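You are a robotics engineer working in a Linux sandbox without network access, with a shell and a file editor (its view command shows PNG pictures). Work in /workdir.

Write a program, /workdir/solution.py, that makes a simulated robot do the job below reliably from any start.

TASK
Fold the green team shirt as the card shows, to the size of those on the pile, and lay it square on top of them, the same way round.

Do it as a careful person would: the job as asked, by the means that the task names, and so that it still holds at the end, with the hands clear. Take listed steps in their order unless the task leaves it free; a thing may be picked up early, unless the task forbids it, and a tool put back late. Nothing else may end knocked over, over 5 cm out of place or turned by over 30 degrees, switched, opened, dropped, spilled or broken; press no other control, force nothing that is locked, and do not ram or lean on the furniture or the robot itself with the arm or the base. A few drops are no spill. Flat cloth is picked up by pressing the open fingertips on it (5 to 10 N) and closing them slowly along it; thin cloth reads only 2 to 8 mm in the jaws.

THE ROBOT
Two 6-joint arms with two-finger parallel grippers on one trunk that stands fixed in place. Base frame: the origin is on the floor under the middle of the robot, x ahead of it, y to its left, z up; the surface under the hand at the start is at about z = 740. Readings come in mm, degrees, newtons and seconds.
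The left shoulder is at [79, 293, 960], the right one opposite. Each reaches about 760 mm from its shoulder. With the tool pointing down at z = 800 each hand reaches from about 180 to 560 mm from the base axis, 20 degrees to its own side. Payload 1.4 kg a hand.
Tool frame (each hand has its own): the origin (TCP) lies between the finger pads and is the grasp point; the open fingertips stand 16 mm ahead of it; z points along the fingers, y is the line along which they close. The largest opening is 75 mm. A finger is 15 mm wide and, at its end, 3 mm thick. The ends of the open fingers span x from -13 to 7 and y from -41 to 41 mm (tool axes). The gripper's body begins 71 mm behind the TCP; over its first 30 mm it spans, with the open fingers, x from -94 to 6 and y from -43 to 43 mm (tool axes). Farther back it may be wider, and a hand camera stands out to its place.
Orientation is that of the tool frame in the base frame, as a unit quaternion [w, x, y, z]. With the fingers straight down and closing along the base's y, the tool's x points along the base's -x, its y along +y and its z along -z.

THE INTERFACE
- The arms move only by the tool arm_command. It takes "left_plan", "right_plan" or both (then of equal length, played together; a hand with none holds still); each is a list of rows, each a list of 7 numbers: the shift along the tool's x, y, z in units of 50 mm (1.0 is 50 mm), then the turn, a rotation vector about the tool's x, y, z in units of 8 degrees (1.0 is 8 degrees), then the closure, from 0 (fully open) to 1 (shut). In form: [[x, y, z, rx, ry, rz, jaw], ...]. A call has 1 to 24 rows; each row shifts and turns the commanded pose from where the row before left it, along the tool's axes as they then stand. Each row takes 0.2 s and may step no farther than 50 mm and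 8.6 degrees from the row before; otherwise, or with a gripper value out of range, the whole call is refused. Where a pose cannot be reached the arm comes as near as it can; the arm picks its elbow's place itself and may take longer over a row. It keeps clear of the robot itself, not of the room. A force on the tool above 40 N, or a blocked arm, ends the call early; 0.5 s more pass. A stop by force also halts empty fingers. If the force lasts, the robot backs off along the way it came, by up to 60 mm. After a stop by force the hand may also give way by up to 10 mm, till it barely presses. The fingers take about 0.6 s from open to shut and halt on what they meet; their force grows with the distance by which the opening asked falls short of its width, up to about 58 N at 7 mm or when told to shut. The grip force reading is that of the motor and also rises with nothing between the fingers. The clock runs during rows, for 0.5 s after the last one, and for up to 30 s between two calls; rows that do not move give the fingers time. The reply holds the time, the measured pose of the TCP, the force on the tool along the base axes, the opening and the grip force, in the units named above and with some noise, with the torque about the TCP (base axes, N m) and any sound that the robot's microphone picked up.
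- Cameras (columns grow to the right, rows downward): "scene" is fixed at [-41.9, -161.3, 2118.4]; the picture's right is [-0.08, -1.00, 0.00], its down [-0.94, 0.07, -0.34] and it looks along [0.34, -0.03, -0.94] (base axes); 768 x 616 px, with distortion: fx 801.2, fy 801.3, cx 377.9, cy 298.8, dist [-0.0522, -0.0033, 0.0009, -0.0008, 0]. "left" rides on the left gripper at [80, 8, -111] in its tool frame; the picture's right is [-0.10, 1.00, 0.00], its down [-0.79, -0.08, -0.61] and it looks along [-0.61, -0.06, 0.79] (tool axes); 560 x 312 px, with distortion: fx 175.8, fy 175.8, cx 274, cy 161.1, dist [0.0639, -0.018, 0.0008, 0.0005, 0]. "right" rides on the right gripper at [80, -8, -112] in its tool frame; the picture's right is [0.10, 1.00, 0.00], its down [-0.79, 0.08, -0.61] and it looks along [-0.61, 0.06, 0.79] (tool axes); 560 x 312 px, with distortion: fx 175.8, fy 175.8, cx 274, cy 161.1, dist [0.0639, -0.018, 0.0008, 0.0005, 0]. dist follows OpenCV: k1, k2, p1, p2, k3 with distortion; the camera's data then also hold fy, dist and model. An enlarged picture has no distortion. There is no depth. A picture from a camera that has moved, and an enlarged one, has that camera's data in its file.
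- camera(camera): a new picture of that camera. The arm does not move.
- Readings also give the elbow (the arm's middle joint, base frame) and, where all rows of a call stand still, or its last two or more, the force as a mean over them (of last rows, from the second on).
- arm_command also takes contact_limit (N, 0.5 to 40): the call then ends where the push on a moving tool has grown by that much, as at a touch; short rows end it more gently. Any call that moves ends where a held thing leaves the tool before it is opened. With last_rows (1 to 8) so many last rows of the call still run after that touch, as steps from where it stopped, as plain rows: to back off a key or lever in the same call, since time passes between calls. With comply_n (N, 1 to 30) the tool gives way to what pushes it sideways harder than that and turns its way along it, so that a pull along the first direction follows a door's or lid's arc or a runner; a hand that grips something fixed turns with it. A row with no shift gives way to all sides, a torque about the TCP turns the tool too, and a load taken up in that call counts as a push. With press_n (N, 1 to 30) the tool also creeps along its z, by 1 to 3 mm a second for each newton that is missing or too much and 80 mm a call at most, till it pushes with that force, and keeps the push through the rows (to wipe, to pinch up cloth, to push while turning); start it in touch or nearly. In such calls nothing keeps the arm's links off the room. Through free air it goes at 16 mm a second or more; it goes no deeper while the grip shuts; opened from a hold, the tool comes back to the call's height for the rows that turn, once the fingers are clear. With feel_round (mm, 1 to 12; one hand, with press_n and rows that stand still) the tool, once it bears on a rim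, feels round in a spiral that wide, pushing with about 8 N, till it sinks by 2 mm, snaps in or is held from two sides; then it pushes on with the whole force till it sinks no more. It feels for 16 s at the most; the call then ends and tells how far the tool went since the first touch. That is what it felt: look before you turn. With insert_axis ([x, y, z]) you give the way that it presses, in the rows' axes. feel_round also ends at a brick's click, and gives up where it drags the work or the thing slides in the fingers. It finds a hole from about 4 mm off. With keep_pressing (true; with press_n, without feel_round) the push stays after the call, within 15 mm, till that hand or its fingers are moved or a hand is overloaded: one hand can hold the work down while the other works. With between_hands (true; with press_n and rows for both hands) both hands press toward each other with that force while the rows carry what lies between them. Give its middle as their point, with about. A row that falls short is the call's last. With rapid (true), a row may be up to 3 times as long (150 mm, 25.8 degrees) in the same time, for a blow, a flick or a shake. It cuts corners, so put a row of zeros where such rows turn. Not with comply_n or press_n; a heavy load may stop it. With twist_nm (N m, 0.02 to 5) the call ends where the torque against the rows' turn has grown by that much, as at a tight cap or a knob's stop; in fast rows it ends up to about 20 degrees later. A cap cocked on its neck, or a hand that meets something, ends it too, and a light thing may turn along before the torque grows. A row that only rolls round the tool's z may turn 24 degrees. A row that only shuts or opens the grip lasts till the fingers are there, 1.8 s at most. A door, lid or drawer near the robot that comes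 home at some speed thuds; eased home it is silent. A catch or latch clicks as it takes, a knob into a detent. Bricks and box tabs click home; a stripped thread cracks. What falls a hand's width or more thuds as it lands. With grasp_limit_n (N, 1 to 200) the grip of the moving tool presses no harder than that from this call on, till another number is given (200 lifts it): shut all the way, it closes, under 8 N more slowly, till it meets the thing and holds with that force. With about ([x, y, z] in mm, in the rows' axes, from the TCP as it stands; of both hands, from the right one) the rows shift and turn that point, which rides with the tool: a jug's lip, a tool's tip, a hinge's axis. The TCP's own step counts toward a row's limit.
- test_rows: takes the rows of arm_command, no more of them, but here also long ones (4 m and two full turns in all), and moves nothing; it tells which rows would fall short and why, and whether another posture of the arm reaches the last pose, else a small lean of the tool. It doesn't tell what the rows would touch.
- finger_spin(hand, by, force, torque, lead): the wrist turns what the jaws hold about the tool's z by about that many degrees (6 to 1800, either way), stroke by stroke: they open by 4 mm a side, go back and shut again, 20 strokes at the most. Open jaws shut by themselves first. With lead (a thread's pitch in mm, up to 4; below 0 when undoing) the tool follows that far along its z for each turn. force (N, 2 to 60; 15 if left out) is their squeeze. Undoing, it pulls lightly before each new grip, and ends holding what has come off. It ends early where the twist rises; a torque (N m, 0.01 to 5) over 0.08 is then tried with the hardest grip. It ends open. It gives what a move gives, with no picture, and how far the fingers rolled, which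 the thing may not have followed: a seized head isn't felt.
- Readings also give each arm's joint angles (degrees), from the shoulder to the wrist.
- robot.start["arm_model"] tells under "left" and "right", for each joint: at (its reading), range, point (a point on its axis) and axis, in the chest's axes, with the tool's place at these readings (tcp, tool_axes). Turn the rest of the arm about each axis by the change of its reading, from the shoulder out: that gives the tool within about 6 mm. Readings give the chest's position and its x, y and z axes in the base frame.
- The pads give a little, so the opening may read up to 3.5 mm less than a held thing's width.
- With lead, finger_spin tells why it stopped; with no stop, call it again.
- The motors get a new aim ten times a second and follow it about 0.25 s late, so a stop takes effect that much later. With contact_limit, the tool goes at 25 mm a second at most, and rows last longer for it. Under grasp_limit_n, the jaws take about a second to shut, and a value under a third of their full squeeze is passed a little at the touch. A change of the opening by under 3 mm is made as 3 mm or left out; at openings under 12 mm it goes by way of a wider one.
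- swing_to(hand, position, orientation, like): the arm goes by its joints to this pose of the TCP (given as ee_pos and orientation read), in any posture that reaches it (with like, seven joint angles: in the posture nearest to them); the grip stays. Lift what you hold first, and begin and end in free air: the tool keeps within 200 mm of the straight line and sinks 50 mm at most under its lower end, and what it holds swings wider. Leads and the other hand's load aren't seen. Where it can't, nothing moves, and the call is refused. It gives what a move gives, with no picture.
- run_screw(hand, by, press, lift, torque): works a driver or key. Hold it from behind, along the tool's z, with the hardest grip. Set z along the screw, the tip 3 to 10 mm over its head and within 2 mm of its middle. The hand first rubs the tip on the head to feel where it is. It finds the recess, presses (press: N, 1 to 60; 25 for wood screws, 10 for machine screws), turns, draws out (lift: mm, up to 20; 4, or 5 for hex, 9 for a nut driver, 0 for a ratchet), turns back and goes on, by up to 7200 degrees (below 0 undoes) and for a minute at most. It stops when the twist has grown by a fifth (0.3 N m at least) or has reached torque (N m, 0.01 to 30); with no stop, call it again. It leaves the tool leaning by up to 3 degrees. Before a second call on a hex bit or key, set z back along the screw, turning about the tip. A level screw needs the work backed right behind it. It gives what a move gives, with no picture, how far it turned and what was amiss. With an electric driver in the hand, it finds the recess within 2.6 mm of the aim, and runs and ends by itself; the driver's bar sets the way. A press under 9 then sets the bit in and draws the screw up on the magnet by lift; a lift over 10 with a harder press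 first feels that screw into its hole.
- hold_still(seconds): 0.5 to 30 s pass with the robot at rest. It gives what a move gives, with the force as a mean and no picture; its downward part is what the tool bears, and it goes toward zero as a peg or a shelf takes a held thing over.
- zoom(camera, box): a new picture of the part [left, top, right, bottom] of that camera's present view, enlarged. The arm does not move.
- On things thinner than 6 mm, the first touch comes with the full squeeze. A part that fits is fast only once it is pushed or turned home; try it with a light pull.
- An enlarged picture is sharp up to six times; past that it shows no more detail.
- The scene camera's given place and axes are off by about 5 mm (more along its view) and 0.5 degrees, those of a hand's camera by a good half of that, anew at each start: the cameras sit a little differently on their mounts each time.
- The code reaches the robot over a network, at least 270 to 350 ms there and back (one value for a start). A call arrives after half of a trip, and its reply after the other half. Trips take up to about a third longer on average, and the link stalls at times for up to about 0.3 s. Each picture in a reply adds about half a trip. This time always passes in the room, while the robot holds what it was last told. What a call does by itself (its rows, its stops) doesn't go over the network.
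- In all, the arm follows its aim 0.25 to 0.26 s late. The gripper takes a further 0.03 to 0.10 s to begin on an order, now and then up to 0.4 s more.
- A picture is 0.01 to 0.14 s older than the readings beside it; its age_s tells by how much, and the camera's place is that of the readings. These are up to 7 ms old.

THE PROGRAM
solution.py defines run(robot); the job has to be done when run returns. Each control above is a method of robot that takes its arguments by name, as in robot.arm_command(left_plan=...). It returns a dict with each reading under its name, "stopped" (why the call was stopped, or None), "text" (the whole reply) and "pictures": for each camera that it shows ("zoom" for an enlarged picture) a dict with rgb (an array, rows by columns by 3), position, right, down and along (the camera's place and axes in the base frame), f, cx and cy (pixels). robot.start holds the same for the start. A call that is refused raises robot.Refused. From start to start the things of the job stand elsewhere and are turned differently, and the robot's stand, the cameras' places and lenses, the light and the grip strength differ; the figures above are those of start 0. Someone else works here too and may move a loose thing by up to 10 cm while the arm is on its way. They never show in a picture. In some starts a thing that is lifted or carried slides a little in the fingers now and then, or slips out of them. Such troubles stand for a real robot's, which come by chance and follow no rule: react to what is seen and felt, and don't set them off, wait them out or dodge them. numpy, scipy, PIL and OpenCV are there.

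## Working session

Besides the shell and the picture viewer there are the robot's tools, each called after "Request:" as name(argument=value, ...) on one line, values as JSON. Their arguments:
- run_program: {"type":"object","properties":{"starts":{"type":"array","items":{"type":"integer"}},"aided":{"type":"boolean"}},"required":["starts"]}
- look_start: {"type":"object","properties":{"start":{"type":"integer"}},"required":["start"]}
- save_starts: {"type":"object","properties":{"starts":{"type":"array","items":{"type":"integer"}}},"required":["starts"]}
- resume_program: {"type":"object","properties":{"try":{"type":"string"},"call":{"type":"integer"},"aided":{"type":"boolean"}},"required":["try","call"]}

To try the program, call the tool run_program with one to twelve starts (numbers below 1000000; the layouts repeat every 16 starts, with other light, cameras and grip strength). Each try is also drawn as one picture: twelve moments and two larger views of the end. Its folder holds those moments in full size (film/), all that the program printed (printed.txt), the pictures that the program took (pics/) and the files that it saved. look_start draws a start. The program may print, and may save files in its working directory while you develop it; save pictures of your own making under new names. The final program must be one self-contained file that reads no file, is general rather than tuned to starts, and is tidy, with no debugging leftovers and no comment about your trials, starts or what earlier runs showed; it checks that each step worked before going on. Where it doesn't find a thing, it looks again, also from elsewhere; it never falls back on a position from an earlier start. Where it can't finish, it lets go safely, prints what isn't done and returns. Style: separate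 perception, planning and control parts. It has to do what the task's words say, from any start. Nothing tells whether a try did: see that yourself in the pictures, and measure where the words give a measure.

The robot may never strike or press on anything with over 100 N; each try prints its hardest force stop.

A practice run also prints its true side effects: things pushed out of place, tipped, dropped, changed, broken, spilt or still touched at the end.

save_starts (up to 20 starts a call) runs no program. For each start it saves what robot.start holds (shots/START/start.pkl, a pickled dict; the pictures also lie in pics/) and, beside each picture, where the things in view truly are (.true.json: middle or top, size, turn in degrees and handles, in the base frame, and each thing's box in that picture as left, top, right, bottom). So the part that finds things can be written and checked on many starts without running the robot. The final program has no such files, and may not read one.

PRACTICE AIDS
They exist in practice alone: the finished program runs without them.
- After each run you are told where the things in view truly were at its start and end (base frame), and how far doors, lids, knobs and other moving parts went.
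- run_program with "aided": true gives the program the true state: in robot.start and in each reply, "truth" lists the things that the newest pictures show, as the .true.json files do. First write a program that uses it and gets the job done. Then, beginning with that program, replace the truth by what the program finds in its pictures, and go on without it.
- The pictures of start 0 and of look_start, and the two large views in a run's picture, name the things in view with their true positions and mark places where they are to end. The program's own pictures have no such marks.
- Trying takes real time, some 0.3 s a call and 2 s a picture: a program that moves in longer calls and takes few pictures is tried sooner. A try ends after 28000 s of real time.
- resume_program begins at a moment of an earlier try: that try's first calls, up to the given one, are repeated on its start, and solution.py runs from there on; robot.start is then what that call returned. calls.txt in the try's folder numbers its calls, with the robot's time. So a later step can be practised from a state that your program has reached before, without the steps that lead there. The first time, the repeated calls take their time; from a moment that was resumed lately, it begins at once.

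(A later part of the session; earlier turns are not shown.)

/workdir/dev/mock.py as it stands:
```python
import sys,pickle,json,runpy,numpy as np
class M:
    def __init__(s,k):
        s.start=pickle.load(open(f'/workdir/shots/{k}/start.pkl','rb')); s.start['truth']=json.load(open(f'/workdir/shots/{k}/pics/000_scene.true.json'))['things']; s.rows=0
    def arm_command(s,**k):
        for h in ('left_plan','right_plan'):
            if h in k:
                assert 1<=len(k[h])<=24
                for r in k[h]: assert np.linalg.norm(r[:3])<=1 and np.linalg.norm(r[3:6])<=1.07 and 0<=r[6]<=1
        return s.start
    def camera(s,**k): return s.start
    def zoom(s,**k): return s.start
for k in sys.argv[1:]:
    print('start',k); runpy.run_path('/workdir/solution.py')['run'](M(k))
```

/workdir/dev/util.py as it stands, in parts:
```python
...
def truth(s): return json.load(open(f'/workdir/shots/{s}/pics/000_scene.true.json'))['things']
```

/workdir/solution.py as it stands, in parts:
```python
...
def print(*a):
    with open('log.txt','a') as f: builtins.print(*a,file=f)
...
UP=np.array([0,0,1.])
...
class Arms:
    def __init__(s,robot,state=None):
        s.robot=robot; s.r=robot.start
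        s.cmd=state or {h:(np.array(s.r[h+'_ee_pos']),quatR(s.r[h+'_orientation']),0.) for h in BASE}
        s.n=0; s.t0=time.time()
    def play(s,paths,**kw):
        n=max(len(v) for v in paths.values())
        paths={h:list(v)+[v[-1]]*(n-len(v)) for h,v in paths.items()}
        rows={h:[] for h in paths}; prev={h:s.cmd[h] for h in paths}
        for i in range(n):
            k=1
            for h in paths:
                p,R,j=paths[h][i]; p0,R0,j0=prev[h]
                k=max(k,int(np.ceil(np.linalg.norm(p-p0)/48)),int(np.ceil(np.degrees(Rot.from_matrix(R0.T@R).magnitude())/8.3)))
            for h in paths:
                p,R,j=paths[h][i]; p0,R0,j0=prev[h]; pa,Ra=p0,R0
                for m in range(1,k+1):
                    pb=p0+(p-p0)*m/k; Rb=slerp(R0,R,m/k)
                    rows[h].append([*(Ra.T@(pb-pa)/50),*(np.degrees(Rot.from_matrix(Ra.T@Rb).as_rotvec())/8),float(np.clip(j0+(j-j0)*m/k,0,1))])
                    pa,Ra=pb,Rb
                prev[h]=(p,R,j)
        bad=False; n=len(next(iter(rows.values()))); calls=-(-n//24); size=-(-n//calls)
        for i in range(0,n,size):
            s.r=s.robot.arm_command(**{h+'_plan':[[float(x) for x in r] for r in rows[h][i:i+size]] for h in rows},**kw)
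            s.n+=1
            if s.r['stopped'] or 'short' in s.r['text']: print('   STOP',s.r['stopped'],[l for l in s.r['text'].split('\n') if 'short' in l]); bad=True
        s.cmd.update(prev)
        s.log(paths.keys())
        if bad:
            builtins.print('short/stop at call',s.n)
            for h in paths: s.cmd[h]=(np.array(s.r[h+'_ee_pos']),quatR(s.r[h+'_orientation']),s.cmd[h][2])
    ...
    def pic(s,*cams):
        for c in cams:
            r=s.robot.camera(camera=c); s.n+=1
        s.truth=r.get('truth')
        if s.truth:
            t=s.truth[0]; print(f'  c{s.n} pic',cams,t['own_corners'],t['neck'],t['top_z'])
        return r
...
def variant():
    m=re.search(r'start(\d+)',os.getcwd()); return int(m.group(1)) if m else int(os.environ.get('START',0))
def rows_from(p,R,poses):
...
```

```bash
cd /workdir/dev; cat > lib1.py <<'E'
import numpy as np, time, json, pickle, builtins, os, re
from collections import namedtuple
from scipy.spatial.transform import Rotation
def log(*a):
    with open('log.txt','a') as f: builtins.print(*a,file=f)
def variant():
    m=re.search(r'start(\d+)',os.getcwd()); return int(m.group(1)) if m else int(os.environ.get('START',0))
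TABLE=740.0; UP=np.array([0,0,1.])
SIDE={'left':1,'right':-1}
BASE={h:np.array([60.,300.*s,960.]) for h,s in SIDE.items()}
TIP=np.array([-3.,0,16]); BLADE=np.array([-50.,0,-24])
Pose=namedtuple('Pose','p R gap')
def heading(yaw):
    y=np.radians(yaw); return np.stack([np.cos(y),np.sin(y),0*y],-1)
def bearing(v): return np.degrees(np.arctan2(v[1],v[0]))
def wrap(a): return (a+180)%360-180
def orient(yaw,lean=0.,roll=0.):
    a=np.stack(np.broadcast_arrays(yaw,roll,-np.asarray(lean,float)),-1)
    R=Rotation.from_euler('ZXY',a.reshape(-1,3),degrees=True).as_matrix()*[-1,1,-1]
    return R.reshape(a.shape[:-1]+(3,3))
def dot(a,b): return (a*b).sum(-1)
def joints(hand,p,R):
    x,z=R[...,0],R[...,2]; w5=p-44*x-166.6*z-BASE[hand]
    a=np.degrees(np.arctan2(w5[...,1],w5[...,0])); r,t=heading(a),heading(a+90)
    pitch=np.arctan2(dot(z,r),z[...,2])%(2*np.pi)
    link=np.sin(pitch)[...,None]*r+np.cos(pitch)[...,None]*UP
    x0=np.cross(t,link); w4=w5-74*link-20*r; D=np.linalg.norm(w4,axis=-1); d=np.clip(D,30,516.1)
    q2=np.arctan2(dot(w4,r),w4[...,2])-np.arccos((264**2+d**2-252.2**2)/(528*d))
    q3=np.pi+.2402-np.arccos((264**2+252.2**2-d**2)/(528*252.2))
    q=np.degrees([q2,q3,pitch-q2-q3,np.arcsin(np.clip(dot(z,t),-1,1)),np.arctan2(dot(x,np.cross(z,x0)),dot(x,x0))])
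    return np.stack([a,*q],-1),D
def forward(hand,q):
    r,t=heading(q[0]),heading(q[0]+90); q=np.radians(q)
    along=lambda a: np.sin(a)*r+np.cos(a)*UP
    link=along(q[1:4].sum()); w5=BASE[hand]+20*r+264*along(q[1])+252.2*along(q[1]+q[2]-.2402)+74*link
    z=np.cos(q[4])*link+np.sin(q[4])*t; x0=np.cross(t,link); x=np.cos(q[5])*x0+np.sin(q[5])*np.cross(z,x0)
    return w5+44*x+166.6*z,np.stack([x,np.cross(z,x),z],1)
HULL=np.array([[82,0,-113,22],[-85,35,-85,15],[-85,-35,-85,15],[0,35,-80,15],[0,-35,-80,15],[-44,35,-85,15],[-44,-35,-85,15],[0,25,5,6],[0,-25,5,6],[-44,0,-150,36]],float)
def margin(hand,p,R,parts=False):
    q,D=joints(hand,p,R)
    c=p[...,None,:]+np.einsum('...ij,kj->...ki',R,HULL[:,:3])
    d=np.stack([c[...,0]-167,np.maximum(788-c[...,2],c[...,2]-862)],-1)
    stand=(np.linalg.norm(np.maximum(d,0),axis=-1)+np.minimum(d.max(-1),0)-HULL[:,3]).min(-1)
    r=heading(q[...,0]); q2=np.radians(q[...,1])[...,None]; upper=np.sin(q2)*r+np.cos(q2)*UP
    v=c-(BASE[hand]+20*r)[...,None,:]; s=np.clip(dot(v,upper[...,None,:]),0,264)
    arm=(np.linalg.norm(v-s[...,None]*upper[...,None,:],axis=-1)-48-HULL[:,3]).min(-1)
    v=c-BASE[hand]; foot=(np.hypot(np.hypot(v[...,0],v[...,1]),np.maximum(v[...,2],0))-50-HULL[:,3]).min(-1)
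    m=np.array([(516-D)/1.5,88-abs(q[...,3]),88-abs(q[...,4]),118-abs(q[...,5]),175-q[...,2],stand,arm,foot])
    return m if parts else m.min(0)
def contact(R,point):
    if point is None: return 16*R[...,2]+(-3+10*np.clip(-R[...,2,0]*6,-1,1))[...,None]*R[...,0]
    return R@point
def pose(at,R,gap,point=None): return Pose(np.asarray(at,float)-contact(R,point),R,gap)
def fit(hand,points,wish,spread,gap=0.,point=None,need=6,name=''):
    """orientations for a path: near wish (yaw, lean, roll), varied by spread=[(step,count)]*3"""
    points=np.asarray(points,float); wish=np.broadcast_to(np.asarray(wish,float),points.shape)
    g=np.stack(np.meshgrid(*[np.arange(-n,n+1) for _,n in spread],indexing='ij'),-1).reshape(-1,3); off=g*[s for s,_ in spread]
    A=wish[:,None]+off; R=orient(A[...,0],A[...,1],A[...,2]); P=points[:,None]-contact(R,point); M=margin(hand,P,R)
    cost=(g**2).sum(1)*1.+np.maximum(need-M,0)*30; jump=4.*((g[:,None]-g)**2).sum(-1)
    total=cost[0]; back=[]
    for c in cost[1:]:
        T=total[:,None]+jump; back.append(T.argmin(0)); total=T.min(0)+c
    k=[int(total.argmin())]
    for b in back[::-1]: k.append(int(b[k[-1]]))
    k=k[::-1]; i=np.arange(len(k)); gap=np.broadcast_to(gap,len(k)); w=M[i,k].argmin()
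    log('  fit',name,hand,'margin %.0f'%M[i,k].min(),'at',w,'of',len(k),'why',margin(hand,P[w,k[w]],R[w,k[w]],True).argmin(),np.round(A[0,k[0]]),np.round(A[len(k)//2,k[len(k)//2]]),np.round(A[-1,k[-1]]))
    return [Pose(P[j,k[j]],R[j,k[j]],float(gap[j])) for j in i],A[i,k]
def turn_between(A,B): return Rotation.from_matrix(A.T@B).as_rotvec()
def line(a,b,n):
    w=turn_between(a.R,b.R)
    return [Pose(a.p+(b.p-a.p)*s,a.R@Rotation.from_rotvec(s*w).as_matrix(),a.gap+(b.gap-a.gap)*s) for s in np.arange(1,n+1)/n]
def swing(hand,a,b,n=None):
    qa,qb=joints(hand,a.p,a.R)[0],joints(hand,b.p,b.R)[0]
    n=n or int(max(np.linalg.norm(a.p-b.p)/42,np.degrees(np.linalg.norm(turn_between(a.R,b.R)))/7.5,1))+1
    out=[]
    for s in np.arange(1,n+1)/n:
        p,R=forward(hand,qa+(qb-qa)*s); out.append(Pose(p,R,a.gap+(b.gap-a.gap)*s))
    m=min(margin(hand,x.p,x.R) for x in out)
    if m<2: log('  swing margin',hand,round(m))
    return out
def shifted(a,d,gap=None): return Pose(a.p+d,a.R,a.gap if gap is None else gap)
def quatR(q): return Rotation.from_quat([q[1],q[2],q[3],q[0]]).as_matrix()
class Arms:
    def __init__(s,robot,state=None):
        s.robot=robot; s.r=robot.start; s.n=0; s.t0=time.time()
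        s.cmd={h:Pose(np.array(v[0]),Rotation.from_rotvec(v[1]).as_matrix(),v[2]) for h,v in state.items()} if state else {h:s.read(h) for h in SIDE}
    def read(s,h): return Pose(np.array(s.r[h+'_ee_pos']),quatR(s.r[h+'_orientation']),75.)
    def play(s,paths,**kw):
        n=max(len(v) for v in paths.values()); paths={h:list(v)+[v[-1]]*(n-len(v)) for h,v in paths.items()}
        rows={h:[] for h in paths}; prev={h:s.cmd[h] for h in paths}
        for i in range(n):
            k=max(1,*[int(np.ceil(max(np.linalg.norm(paths[h][i].p-prev[h].p)/49,np.degrees(np.linalg.norm(turn_between(prev[h].R,paths[h][i].R)))/8.5))) for h in paths])
            for h in paths:
                a=prev[h]
                for b in line(a,paths[h][i],k):
                    rows[h].append([float(x) for x in (*(a.R.T@(b.p-a.p)/50),*(np.degrees(turn_between(a.R,b.R))/8),np.clip(1-b.gap/75,0,1))]); a=b
                prev[h]=paths[h][i]
        bad=False; n=len(next(iter(rows.values()))); calls=-(-n//24); size=-(-n//calls)
        for i in range(0,n,size):
            s.r=s.robot.arm_command(**{h+'_plan':rows[h][i:i+size] for h in rows},**kw); s.n+=1
            if s.r['stopped'] or 'short' in s.r['text']: log('   STOP',s.r['stopped'],[l for l in s.r['text'].split('\n') if 'short' in l]); bad=True; break
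        s.cmd.update(prev)
        for h in paths:
            c=s.cmd[h]; m=s.read(h); r=s.r
            log(f"  c{s.n} t={r['time']} rt={time.time()-s.t0:.0f} {h} cmd={np.round(c.p,0)} err={np.round(m.p-c.p,1)} rot={np.round(np.degrees(c.R@turn_between(c.R,m.R)),1)} F={r[h+'_ft_force']} op={r[h+'_opening']} g={r[h+'_finger_force']}")
        if bad:
            builtins.print('short/stop at call',s.n)
            for h in paths: s.cmd[h]=s.read(h)._replace(gap=s.cmd[h].gap)
    def pic(s,*cams):
        for c in cams: r=s.robot.camera(camera=c); s.n+=1
        if r.get('truth'): s.truth=r['truth']; log(f'  c{s.n} pic',cams,s.truth[0])
        return r
    def mark(s,name):
        log('MARK',name,s.n,json.dumps({h:[np.round(v.p,2).tolist(),np.round(Rotation.from_matrix(v.R).as_rotvec(),5).tolist(),v.gap] for h,v in s.cmd.items()}))
    def go(s,**t): s.play({h:swing(h,s.cmd[h],p) for h,p in t.items()})
class Frame:
    def __init__(s,o,yaw): s.o=np.array([o[0],o[1],TABLE]); s.yaw=float(yaw); s.a=heading(s.yaw); s.b=heading(s.yaw+90)
    def P(s,u,v,z=0.): return s.o+np.multiply.outer(u,s.a)+np.multiply.outer(v,s.b)+np.multiply.outer(z,UP)
    def uv(s,p): d=np.asarray(p,float)[...,:2]-s.o[:2]; return np.stack([d@s.a[:2],d@s.b[:2]],-1)
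def shirt_frame(t):
    o=np.array(t['own_corners'])[:,:2]; o=(o[0]+o[1])/2; return Frame(o,bearing(np.array(t['neck'][:2])-o))
def local(F,t,key='own_corners'):
    return str([[*np.round(F.uv(p)).astype(int).tolist(),int(p[2]-740)] for p in t[key]+[t['neck']]]).replace(' ','')+' top %d'%(t['top_z']-740)
PARK={h:Pose(np.array([300,480.*s,980.]),orient(20*s,10),75.) for h,s in SIDE.items()}
E
cat > e6.py <<'E'
MOCK='MOCK' in os.environ
def pinch(A,grips):
    """grips: hand -> (point of the still finger, direction to the moving finger, R, opening, depth, tool point)"""
    def at(h,z,o):
        p,out,R,op,depth,pt=grips[h]; return pose(p+out*o/2+UP*z,R,o,pt)
    P={}
    for h,(p,out,R,op,depth,pt) in grips.items():
        P[h]=line(A.cmd[h],at(h,-depth,op),4)+line(at(h,-depth,op),at(h,-depth,0),6)+[at(h,-depth,0)]*2
    A.play(P); builtins.print('op',[A.r[h+'_opening'] for h in grips],end=' ')
def hover(A,grips,z=25,hi=80):
    P={}; T={h:[pose(p+out*op/2+UP*k,R,op,pt) for k in (hi,z)] for h,(p,out,R,op,depth,pt) in grips.items()}
    n=max(len(swing(h,A.cmd[h],T[h][0])) for h in T)
    A.play({h:swing(h,A.cmd[h],T[h][0],n)+line(*T[h],3) for h in T})
def sleeve(A,F,h,side,a=45,g=26,op=46,du=12,hk=0.4,over=12,z1=18,press=12,sweep=35):
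    u,v=np.array([383,277])+a*np.array([-.84,-.54])-g*np.array([-.54,.84]); u1,v1=u+du,216-v-over
    (p,),(a0,)=fit(h,[F.P(u,side*(v+op/2),0)],[F.yaw+side*25,8,0],[(4,6),(7,6),(1,0)],name='cuff')
    (q,),(a1,)=fit(h,[F.P(u1,side*(v1-sweep-10),z1)],[2*F.yaw-a0[0],8,side*20],[(4,8),(7,7),(6,8)],name='cuff end')
    G={h:(F.P(u,side*v,0),side*p.R[:,1],p.R,op,press,None)}; hover(A,G,15,70); pinch(A,G)
    s=np.arange(17)/16; p0=F.P(u,side*v,8); b=F.P(u1,side*v1,z1); d=np.linalg.norm(p0-b)/2
    pts=p0+np.outer((1-np.cos(np.pi*s))/2,b-p0)+np.outer(hk*d*np.sin(np.pi*s),UP)
    path=[pose(x,orient(*(a0+(a1-a0)*k)),0.) for x,k in zip(pts,s)]; A.play({h:path})
    e=path[-1]; lead=-side*e.R[:,1]; o=shifted(e,lead*15+UP*max(0,-lead[2]*30),30.); w=shifted(o,-side*F.b*sweep); up=shifted(w,[-35,0,45])
    A.play({h:line(e,o,2)+[o]+line(o,w,3)+line(w,up,2)+swing(h,up,pose(F.P(200,side*150,190),orient(F.yaw,12),75.))}); A.pic(h,'scene'); builtins.print(h,local(F,A.truth[0]))
def hem(A,F,g=32,op=48,vv=78,lean=15,press=6,xf=262,H=280,z1=32,sweep=30,uend=470,roll1=0):
    t=A.truth[0]; oc=F.uv(t['own_corners'][:2]); u0=10 if MOCK else oc[:,0].mean()-10; v0=F.uv(t['neck'])[1]
    G={}; ang={}
    for h,s in SIDE.items():
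        (p,),(ang[h],)=fit(h,[F.P(u0+g-op/2,v0+s*vv,0)],[F.yaw-s*90,lean,0],[(1,0),(1,0),(3,8)],name='hem')
        G[h]=(F.P(u0+g,v0+s*vv,0),-F.a,p.R,op,press,None)
    hover(A,G,30,120); A.pic('left'); pinch(A,G)
    uf=(xf-F.o[0])/F.a[0]; k=np.arange(11)/10
    A.play({h:fit(h,F.P(u0+g+(uf-u0-g)*k,v0+s*vv+0*k,8+(H-8)*k),ang[h]*[1,1,0]+np.outer(1-k,ang[h]*[0,0,1]),[(1,0),(1,0),(4,12)],name='lift')[0] for h,s in SIDE.items()})
    A.pic('scene'); builtins.print('lifted',local(F,A.truth[0]))
    un,vn=(uf+275,v0) if MOCK else F.uv(A.truth[0]['neck']); ue=un-483+uend-g; um=un+15-244+10; Hm=245-g-10
    k=np.arange(1,13)/12*np.pi/2; U=np.r_[uf,(uf+um)/2,um,um+(ue-um)*np.sin(k),ue+15+sweep]; Z=np.r_[H,(H+Hm)/2,Hm,z1+(Hm-z1)*np.cos(k),z1]; V=v0+(vn-v0)*np.linspace(0,1,len(U))
    P={h:fit(h,F.P(U,V+s*vv,Z),ang[h]*[1,1,0]+np.outer(np.linspace(0,1,len(U)),[0,0,s*roll1]),[(1,0),(1,0),(4,12)],name='lay hem')[0] for h,s in SIDE.items()}
    A.play({h:P[h][:-1] for h in P}); A.pic('scene'); builtins.print('laid',local(F,A.truth[0]))
    Q={}
    for h,s in SIDE.items():
        e,w=P[h][-2],P[h][-1]._replace(gap=30.); o=shifted(e,F.a*15,30.); up=shifted(w,-F.a*30+UP*50)
        Q[h]=line(e,o,2)+[o]+line(o,w,3)+line(w,up,2)+swing(h,up,pose(F.P(um+60,v0+s*150,190),orient(F.yaw-s*70,15),75.),7)
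    A.play(Q); A.pic('scene','left','right'); builtins.print('hem done',local(F,A.truth[0]),local(F,A.truth[0],'corners'))
    return Frame(F.P(um+112,v0),F.yaw)
def packet(t,guess):
    if MOCK: return guess,244,215
    c=np.array(t['corners'])[:,:2]; n=np.array(t['neck'][:2]); k=np.argsort(guess.uv(c)[:,0]); f=c[k[:2]].mean(0); e=c[k[2:]].mean(0)
    F=Frame((f+e)/2,bearing(e-f)); q=F.uv(c); lo,hi=q[k[:2],0].min()-3,F.uv(n)[0]+15
    return Frame(F.P((lo+hi)/2,0),F.yaw),hi-lo,np.ptp(q[:,1])
def spin(A,K,goal,turn,press=10):
    h='right'; n=int(abs(turn)/8)+1; k=np.arange(n+1)/n; az=bearing(K.o-BASE[h])
    pts=K.o+np.outer(k,goal-K.o)-UP*press
    path,ang=fit(h,pts,np.c_[az-turn/2+turn*k,13+0*k,0*k],[(1,0),(3,6),(1,0)],75.,name='spin')
    a=path[0]; A.play({'left':swing('left',A.cmd['left'],PARK['left']),h:swing(h,A.cmd[h],shifted(a,UP*110))+line(shifted(a,UP*110),shifted(a,UP*65),2)})
    e=path[-1]; A.play({h:line(A.cmd[h],a,4)+path+[e]+line(e,shifted(e,UP*90),3)}); A.pic(h,'scene')
    builtins.print('spun',local(Frame(goal,K.yaw+turn),A.truth[0],'corners'))
def transfer(A,K,L,W,pile,edge,g=40,op=60,lean=-42,press=6,ex=1.5,roll1=0,sweep=25,z1=18):
    h='right'; yaw=wrap(pile['yaw']+90); c=np.array([*pile['centre'][:2],802.])
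    if edge=='fold': dp=yaw; out=K.yaw+180; size=L; S=244
    else: dp=yaw-90; out=K.yaw-90; size=W; S=215
    d=heading(dp); o=heading(out); Lh=size-g+5; near=c-d*S/2
    wish=lambda y,r=0: np.stack(np.broadcast_arrays(y-90,lean,r),-1)
    (p,),_=fit(h,[K.o+o*(size/2-g+op/2)],wish(out),[(3,3),(1,0),(3,2)],point=BLADE,name='clamp')
    G={h:(K.o+o*(size/2-g),o,p.R,op,press,BLADE)}; hover(A,G,50,80); A.pic(h); pinch(A,G); A.pic('scene')
    k=np.arange(13)/12; p0=G[h][0]+UP*8; top=K.o-o*(size/2-40)+UP*(Lh+20)
    lift=p0+np.outer(1-np.cos(k*np.pi/2),(top-p0)*[1,1,0])+np.outer(np.sin(k*np.pi/2),(top-p0)*UP); ly=out+0*k
    far=near+d*(S+25)+UP*(Lh+25); k=np.arange(1,17)/16; k=k*k*(3-2*k); A0=top-BASE[h]; A1=far-BASE[h]
    r=np.hypot(*A0[:2])+(np.hypot(*A1[:2])-np.hypot(*A0[:2]))*k; carry=BASE[h]+heading(bearing(A0)+(bearing(A1)-bearing(A0))*k)*r[:,None]; carry[:,2]=top[2]+(far[2]-top[2])*np.minimum(1,np.arange(1,17)/4); cy=out+wrap(dp-out)*k
    k=np.arange(17)/16; lay=near+np.outer(S+25+(g-S-25)*k,d)+np.outer(z1+(Lh-35-z1)*(1-np.minimum(k/.94,1)**ex),UP)
    pts=np.r_[lift,carry,[far,(far+lay[0])/2],lay]; Y=np.r_[ly,cy,np.full(19,cy[-1])]; Rl=np.r_[np.zeros(31),roll1*k]
    P,ang=fit(h,pts,wish(Y,Rl),[(3,5),(1,0),(6,10)],point=BLADE,name='carry'); log(np.round(ang[::3].T))
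    A.play({h:P[:13]}); A.pic('scene'); A.play({h:P[13:30]}); A.pic('scene'); A.play({h:P[30:40]}); A.pic('scene'); A.play({h:P[40:]}); A.pic('scene')
    e=P[-1]; y=e.R[:,1]*np.sign(e.R[:,1]@d)
    if sweep: o=shifted(e,-y*15+UP*max(0,y[2]*30),30.); w=shifted(o,-d*sweep)
    else: o=shifted(e,y*12,25.); w=shifted(o,np.cross(y,np.cross(UP,y))*25-d*10)
    up=shifted(w,UP*70+d*10)
    A.play({h:line(e,o,2)+[o]+line(o,w,3)+line(w,up,3)})
    A.go(right=pose(c+d*30+UP*170,orient(bearing(c-BASE[h]),8),75.)); A.pic(h)
    A.go(right=Pose(np.array([330,0,1000.]),orient(30,10),75.)); A.pic('scene'); builtins.print('end',local(Frame(c,yaw),A.truth[0],'corners'))
def run(robot):
    k=variant(); A=Arms(robot); A.truth=robot.start['truth']; F=shirt_frame(A.truth[0]); n=(k//16)%4
    pile={13:dict(centre=[319,-358],yaw=-103),4:dict(centre=[355,-439],yaw=-119),2:dict(centre=[411,-517],yaw=-69)}[k%16]
    edge='side' if k%16==2 else 'fold'
    A.go(**PARK)
    for h,side in SIDE.items():
        sleeve(A,F,h,side)
        if side==1: A.go(left=PARK[h])
    A.mark('sides')
    K=hem(A,F,**[dict(),dict(g=40,op=56,sweep=38),dict(roll1=-20),dict(g=26,op=44,sweep=20,H=260)][n]); A.mark('hem')
    K,L,W=packet(A.truth[0],K); goal=np.array([370,-30,TABLE]); az=bearing(goal-BASE['right'])
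    turn=wrap((az-15-180 if edge=='fold' else az-15+90)-K.yaw)
    spin(A,K,goal,turn,[10,4,16,10][n]); A.mark('spun')
    K,L,W=packet(A.truth[0],Frame(goal,K.yaw+turn)); builtins.print('packet',round(L),round(W),round(K.yaw))
    transfer(A,K,L,W,pile,edge,**[dict(),dict(g=55,op=72,sweep=40,ex=2),dict(g=30,op=48,lean=-45,roll1=25,sweep=0),dict(g=45,op=65,lean=-38,roll1=25,sweep=0,ex=1.2)][n]); A.mark('end')
E
cat lib1.py e6.py > ../solution.py; rm -f log.txt; for k in 13 52 2; do MOCK=1 START=$k python3 mock.py $((k%16)) >/dev/null; done; grep -v '^  c\|MARK' log.txt | cut -c1-150
```

```text
  fit cuff left margin 14 at 0 of 1 why 0 [31.  8.  0.] [31.  8.  0.] [31.  8.  0.]
  fit cuff end left margin 7 at 0 of 1 why 0 [-27.  36.  20.] [-27.  36.  20.] [-27.  36.  20.]
  fit cuff right margin 8 at 0 of 1 why 0 [-19.  22.   0.] [-19.  22.   0.] [-19.  22.   0.]
  fit cuff end right margin 7 at 0 of 1 why 0 [ 39.  50. -20.] [ 39.  50. -20.] [ 39.  50. -20.]
  fit hem left margin 22 at 0 of 1 why 5 [-84.  15.   0.] [-84.  15.   0.] [-84.  15.   0.]
  fit hem right margin 33 at 0 of 1 why 5 [96. 15.  0.] [96. 15.  0.] [96. 15.  0.]
  fit lift left margin 10 at 10 of 11 why 1 [-84.  15.   0.] [-84.  15.   0.] [-84.  15.   0.]
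  fit lift right margin 8 at 10 of 11 why 1 [96. 15.  0.] [96. 15.  0.] [96. 15.  0.]
  fit lay hem left margin 10 at 0 of 16 why 1 [-84.  15.   0.] [-84.  15.   0.] [-84.  15.   0.]
  fit lay hem right margin 8 at 0 of 16 why 1 [96. 15.  0.] [96. 15.  0.] [96. 15. -8.]
  fit spin right margin 20 at 0 of 21 why 0 [123.  13.   0.] [43. 13.  0.] [-37.  13.   0.]
  fit clamp right margin 18 at 0 of 1 why 0 [-64. -42.   0.] [-64. -42.   0.] [-64. -42.   0.]
  fit carry right margin 6 at 27 of 48 why 1 [-64. -42.   0.] [-97. -42.  12.] [-103.  -42.    0.]
[[ -64.  -64.  -64.  -64.  -64.  -68.  -76.  -87.  -97. -103. -106. -103.
  -103. -103. -103. -103.]
 [ -42.  -42.  -42.  -42.  -42.  -42.  -42.  -42.  -42.  -42.  -42.  -42.
   -42.  -42.  -42.  -42.]
 [   0.    0.    0.    0.    0.    0.    0.    6.   12.   12.    6.    0.
     0.    0.    0.    0.]]
  fit cuff left margin 39 at 0 of 1 why 0 [37.  8.  0.] [37.  8.  0.] [37.  8.  0.]
  fit cuff end left margin 8 at 0 of 1 why 0 [-17.  36.  20.] [-17.  36.  20.] [-17.  36.  20.]
  fit cuff right margin 16 at 0 of 1 why 0 [-13.  29.   0.] [-13.  29.   0.] [-13.  29.   0.]
  fit cuff end right margin 7 at 0 of 1 why 0 [ 41.  50. -20.] [ 41.  50. -20.] [ 41.  50. -20.]
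  fit hem left margin 6 at 0 of 1 why 5 [-78.  15.  -3.] [-78.  15.  -3.] [-78.  15.  -3.]
  fit hem right margin 24 at 0 of 1 why 5 [102.  15.   0.] [102.  15.   0.] [102.  15.   0.]
  fit lift left margin 16 at 10 of 11 why 1 [-78.  15.  -3.] [-78.  15.  -2.] [-78.  15.   0.]
  fit lift right margin 11 at 10 of 11 why 1 [102.  15.   0.] [102.  15.   0.] [102.  15.   0.]
  fit lay hem left margin 16 at 0 of 16 why 1 [-78.  15.   0.] [-78.  15.   0.] [-78.  15.   0.]
  fit lay hem right margin 9 at 8 of 16 why 1 [102.  15.   0.] [102.  15.   0.] [102.  15. -12.]
  fit spin right margin 19 at 0 of 22 why 0 [127.  13.   0.] [40. 13.  0.] [-39.  13.   0.]
  fit clamp right margin 20 at 0 of 1 why 0 [-64. -38.   0.] [-64. -38.   0.] [-64. -38.   0.]
  fit carry right margin 7 at 22 of 48 why 1 [-64. -38.   0.] [-113.  -38.   12.] [-119.  -38.   25.]
[[ -64.  -64.  -64.  -64.  -64.  -69.  -81.  -97. -113. -121. -119. -119.
  -119. -119. -119. -119.]
 [ -38.  -38.  -38.  -38.  -38.  -38.  -38.  -38.  -38.  -38.  -38.  -38.
   -38.  -38.  -38.  -38.]
 [   0.    0.    0.    0.    0.    0.    0.    6.   12.   12.   12.    3.
     8.   12.   17.   22.]]
  fit cuff left margin 16 at 0 of 1 why 0 [20. 15.  0.] [20. 15.  0.] [20. 15.  0.]
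  fit cuff end left margin 8 at 0 of 1 why 0 [-34.  43.  20.] [-34.  43.  20.] [-34.  43.  20.]
  fit cuff right margin 37 at 0 of 1 why 0 [-30.   8.   0.] [-30.   8.   0.] [-30.   8.   0.]
  fit cuff end right margin 10 at 0 of 1 why 0 [ 20.  36. -20.] [ 20.  36. -20.] [ 20.  36. -20.]
  fit hem left margin 10 at 0 of 1 why 5 [-95.  15.  -6.] [-95.  15.  -6.] [-95.  15.  -6.]
  fit hem right margin 7 at 0 of 1 why 5 [85. 15. 12.] [85. 15. 12.] [85. 15. 12.]
  fit lift left margin 8 at 10 of 11 why 1 [-95.  15.  -6.] [-95.  15.  -3.] [-95.  15.   0.]
  fit lift right margin 10 at 10 of 11 why 1 [85. 15. 12.] [85. 15.  6.] [85. 15.  0.]
  fit lay hem left margin 8 at 0 of 16 why 1 [-95.  15.   0.] [-95.  15.   0.] [-95.  15.   8.]
  fit lay hem right margin 10 at 0 of 16 why 1 [85. 15.  0.] [85. 15.  0.] [85. 15.  0.]
  fit spin right margin 48 at 0 of 17 why 1 [-25.  13.   0.] [36. 13.  0.] [96. 13.  0.]
  fit clamp right margin 26 at 0 of 1 why 3 [-64. -42.   0.] [-64. -42.   0.] [-64. -42.   0.]
  fit carry right margin 6 at 46 of 48 why 3 [-64. -42.   0.] [-144.  -42.    0.] [-144.  -42.    0.]
[[ -64.  -64.  -64.  -64.  -64.  -73.  -94. -120. -144. -155. -156. -153.
  -153. -150. -150. -147.]
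 [ -42.  -42.  -42.  -42.  -42.  -42.  -42.  -42.  -42.  -42.  -42.  -42.
   -42.  -42.  -42.  -42.]
 [   0.    0.    0.    0.    0.    0.    0.    0.    0.    6.    0.    0.
     0.    0.    0.    0.]]
  swing margin right -3
  swing margin right -2
```

```bash
cd /workdir/dev; python3 - <<'E'
s=open('e6.py').read()
s=s.replace("G={h:(K.o+o*(size/2-g),o,p.R,op,press,BLADE)}; hover(A,G,50,80); A.pic(h); pinch(A,G); A.pic('scene')","G={h:(K.o+o*(size/2-g),o,p.R,op,press,BLADE)}")
s=s.replace("    A.play({h:P[:13]})","    hover(A,G,50,80); A.pic(h); pinch(A,G); A.pic('scene')\n    A.play({h:P[:13]})")
s=s.replace("def transfer(A,K,L,W,pile,edge,","def transfer(A,K,L,W,pile,edge,sg,")
s=s.replace("np.broadcast_arrays(y-90,lean,r)","np.broadcast_arrays(y+90*sg,lean,-sg*r)")
s=s.replace("transfer(A,K,L,W,pile,edge,**","transfer(A,K,L,W,pile,edge,sg,**")
s=s.replace("turn=wrap((az-15-180 if edge=='fold' else az-15+90)-K.yaw)","sg=-1 if k%16==13 else 1; turn=wrap((az+12*sg-180 if edge=='fold' else az+12*sg+90)-K.yaw)")
open('e6.py','w').write(s)
E
cat lib1.py e6.py > ../solution.py; rm -f log.txt; time (for k in 45 4 36 2 34; do MOCK=1 START=$k python3 mock.py $((k%16)) >/dev/null; done); grep -v '^  c\|MARK' log.txt | grep 'spin\|clamp\|carry\|swing' | cut -c1-150
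```

```text
  fit spin right margin 21 at 0 of 21 why 0 [122.  13.   0.] [43. 13.  0.] [-35.  13.   0.]
  fit clamp right margin 10 at 0 of 1 why 0 [-61. -45.   0.] [-61. -45.   0.] [-61. -45.   0.]
  fit carry right margin 6 at 28 of 48 why 1 [-61. -45.   0.] [-99. -45.  12.] [-94. -45.   1.]
  fit spin right margin 20 at 0 of 19 why 0 [113.  13.   0.] [44. 13.  0.] [-26.  13.   0.]
  fit clamp right margin 13 at 0 of 1 why 0 [143. -42.   0.] [143. -42.   0.] [143. -42.   0.]
  fit carry right margin 6 at 21 of 48 why 1 [143. -42.   0.] [ 77. -42. -18.] [ 61. -42.   0.]
  fit spin right margin 20 at 0 of 19 why 0 [113.  13.   0.] [44. 13.  0.] [-26.  13.   0.]
  fit clamp right margin 10 at 0 of 1 why 0 [143. -45.   0.] [143. -45.   0.] [143. -45.   0.]
  fit carry right margin 6 at 24 of 48 why 1 [143. -45.   0.] [ 80. -45. -12.] [ 61. -45. -25.]
  fit spin right margin 45 at 0 of 20 why 1 [-39.  13.   0.] [40. 13.  0.] [110.  13.   0.]
  fit clamp right margin 23 at 0 of 1 why 0 [143. -42.   0.] [143. -42.   0.] [143. -42.   0.]
  fit carry right margin 6 at 34 of 48 why 1 [143. -42.   0.] [ 49. -42. -30.] [ 24. -42.  -6.]
  swing margin right -3
  swing margin right -2
  fit spin right margin 45 at 0 of 20 why 3 [-39.  13.   0.] [40. 13.  0.] [110.  13.   0.]
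  fit clamp right margin 19 at 0 of 1 why 0 [143. -45.   0.] [143. -45.   0.] [143. -45.   0.]
  fit carry right margin 6 at 42 of 48 why 1 [143. -45.   0.] [ 52. -45. -30.] [ 24. -45. -31.]
  swing margin right -3
  swing margin right -2
real	0m7.790s
user	0m7.296s
sys	0m1.445s
```

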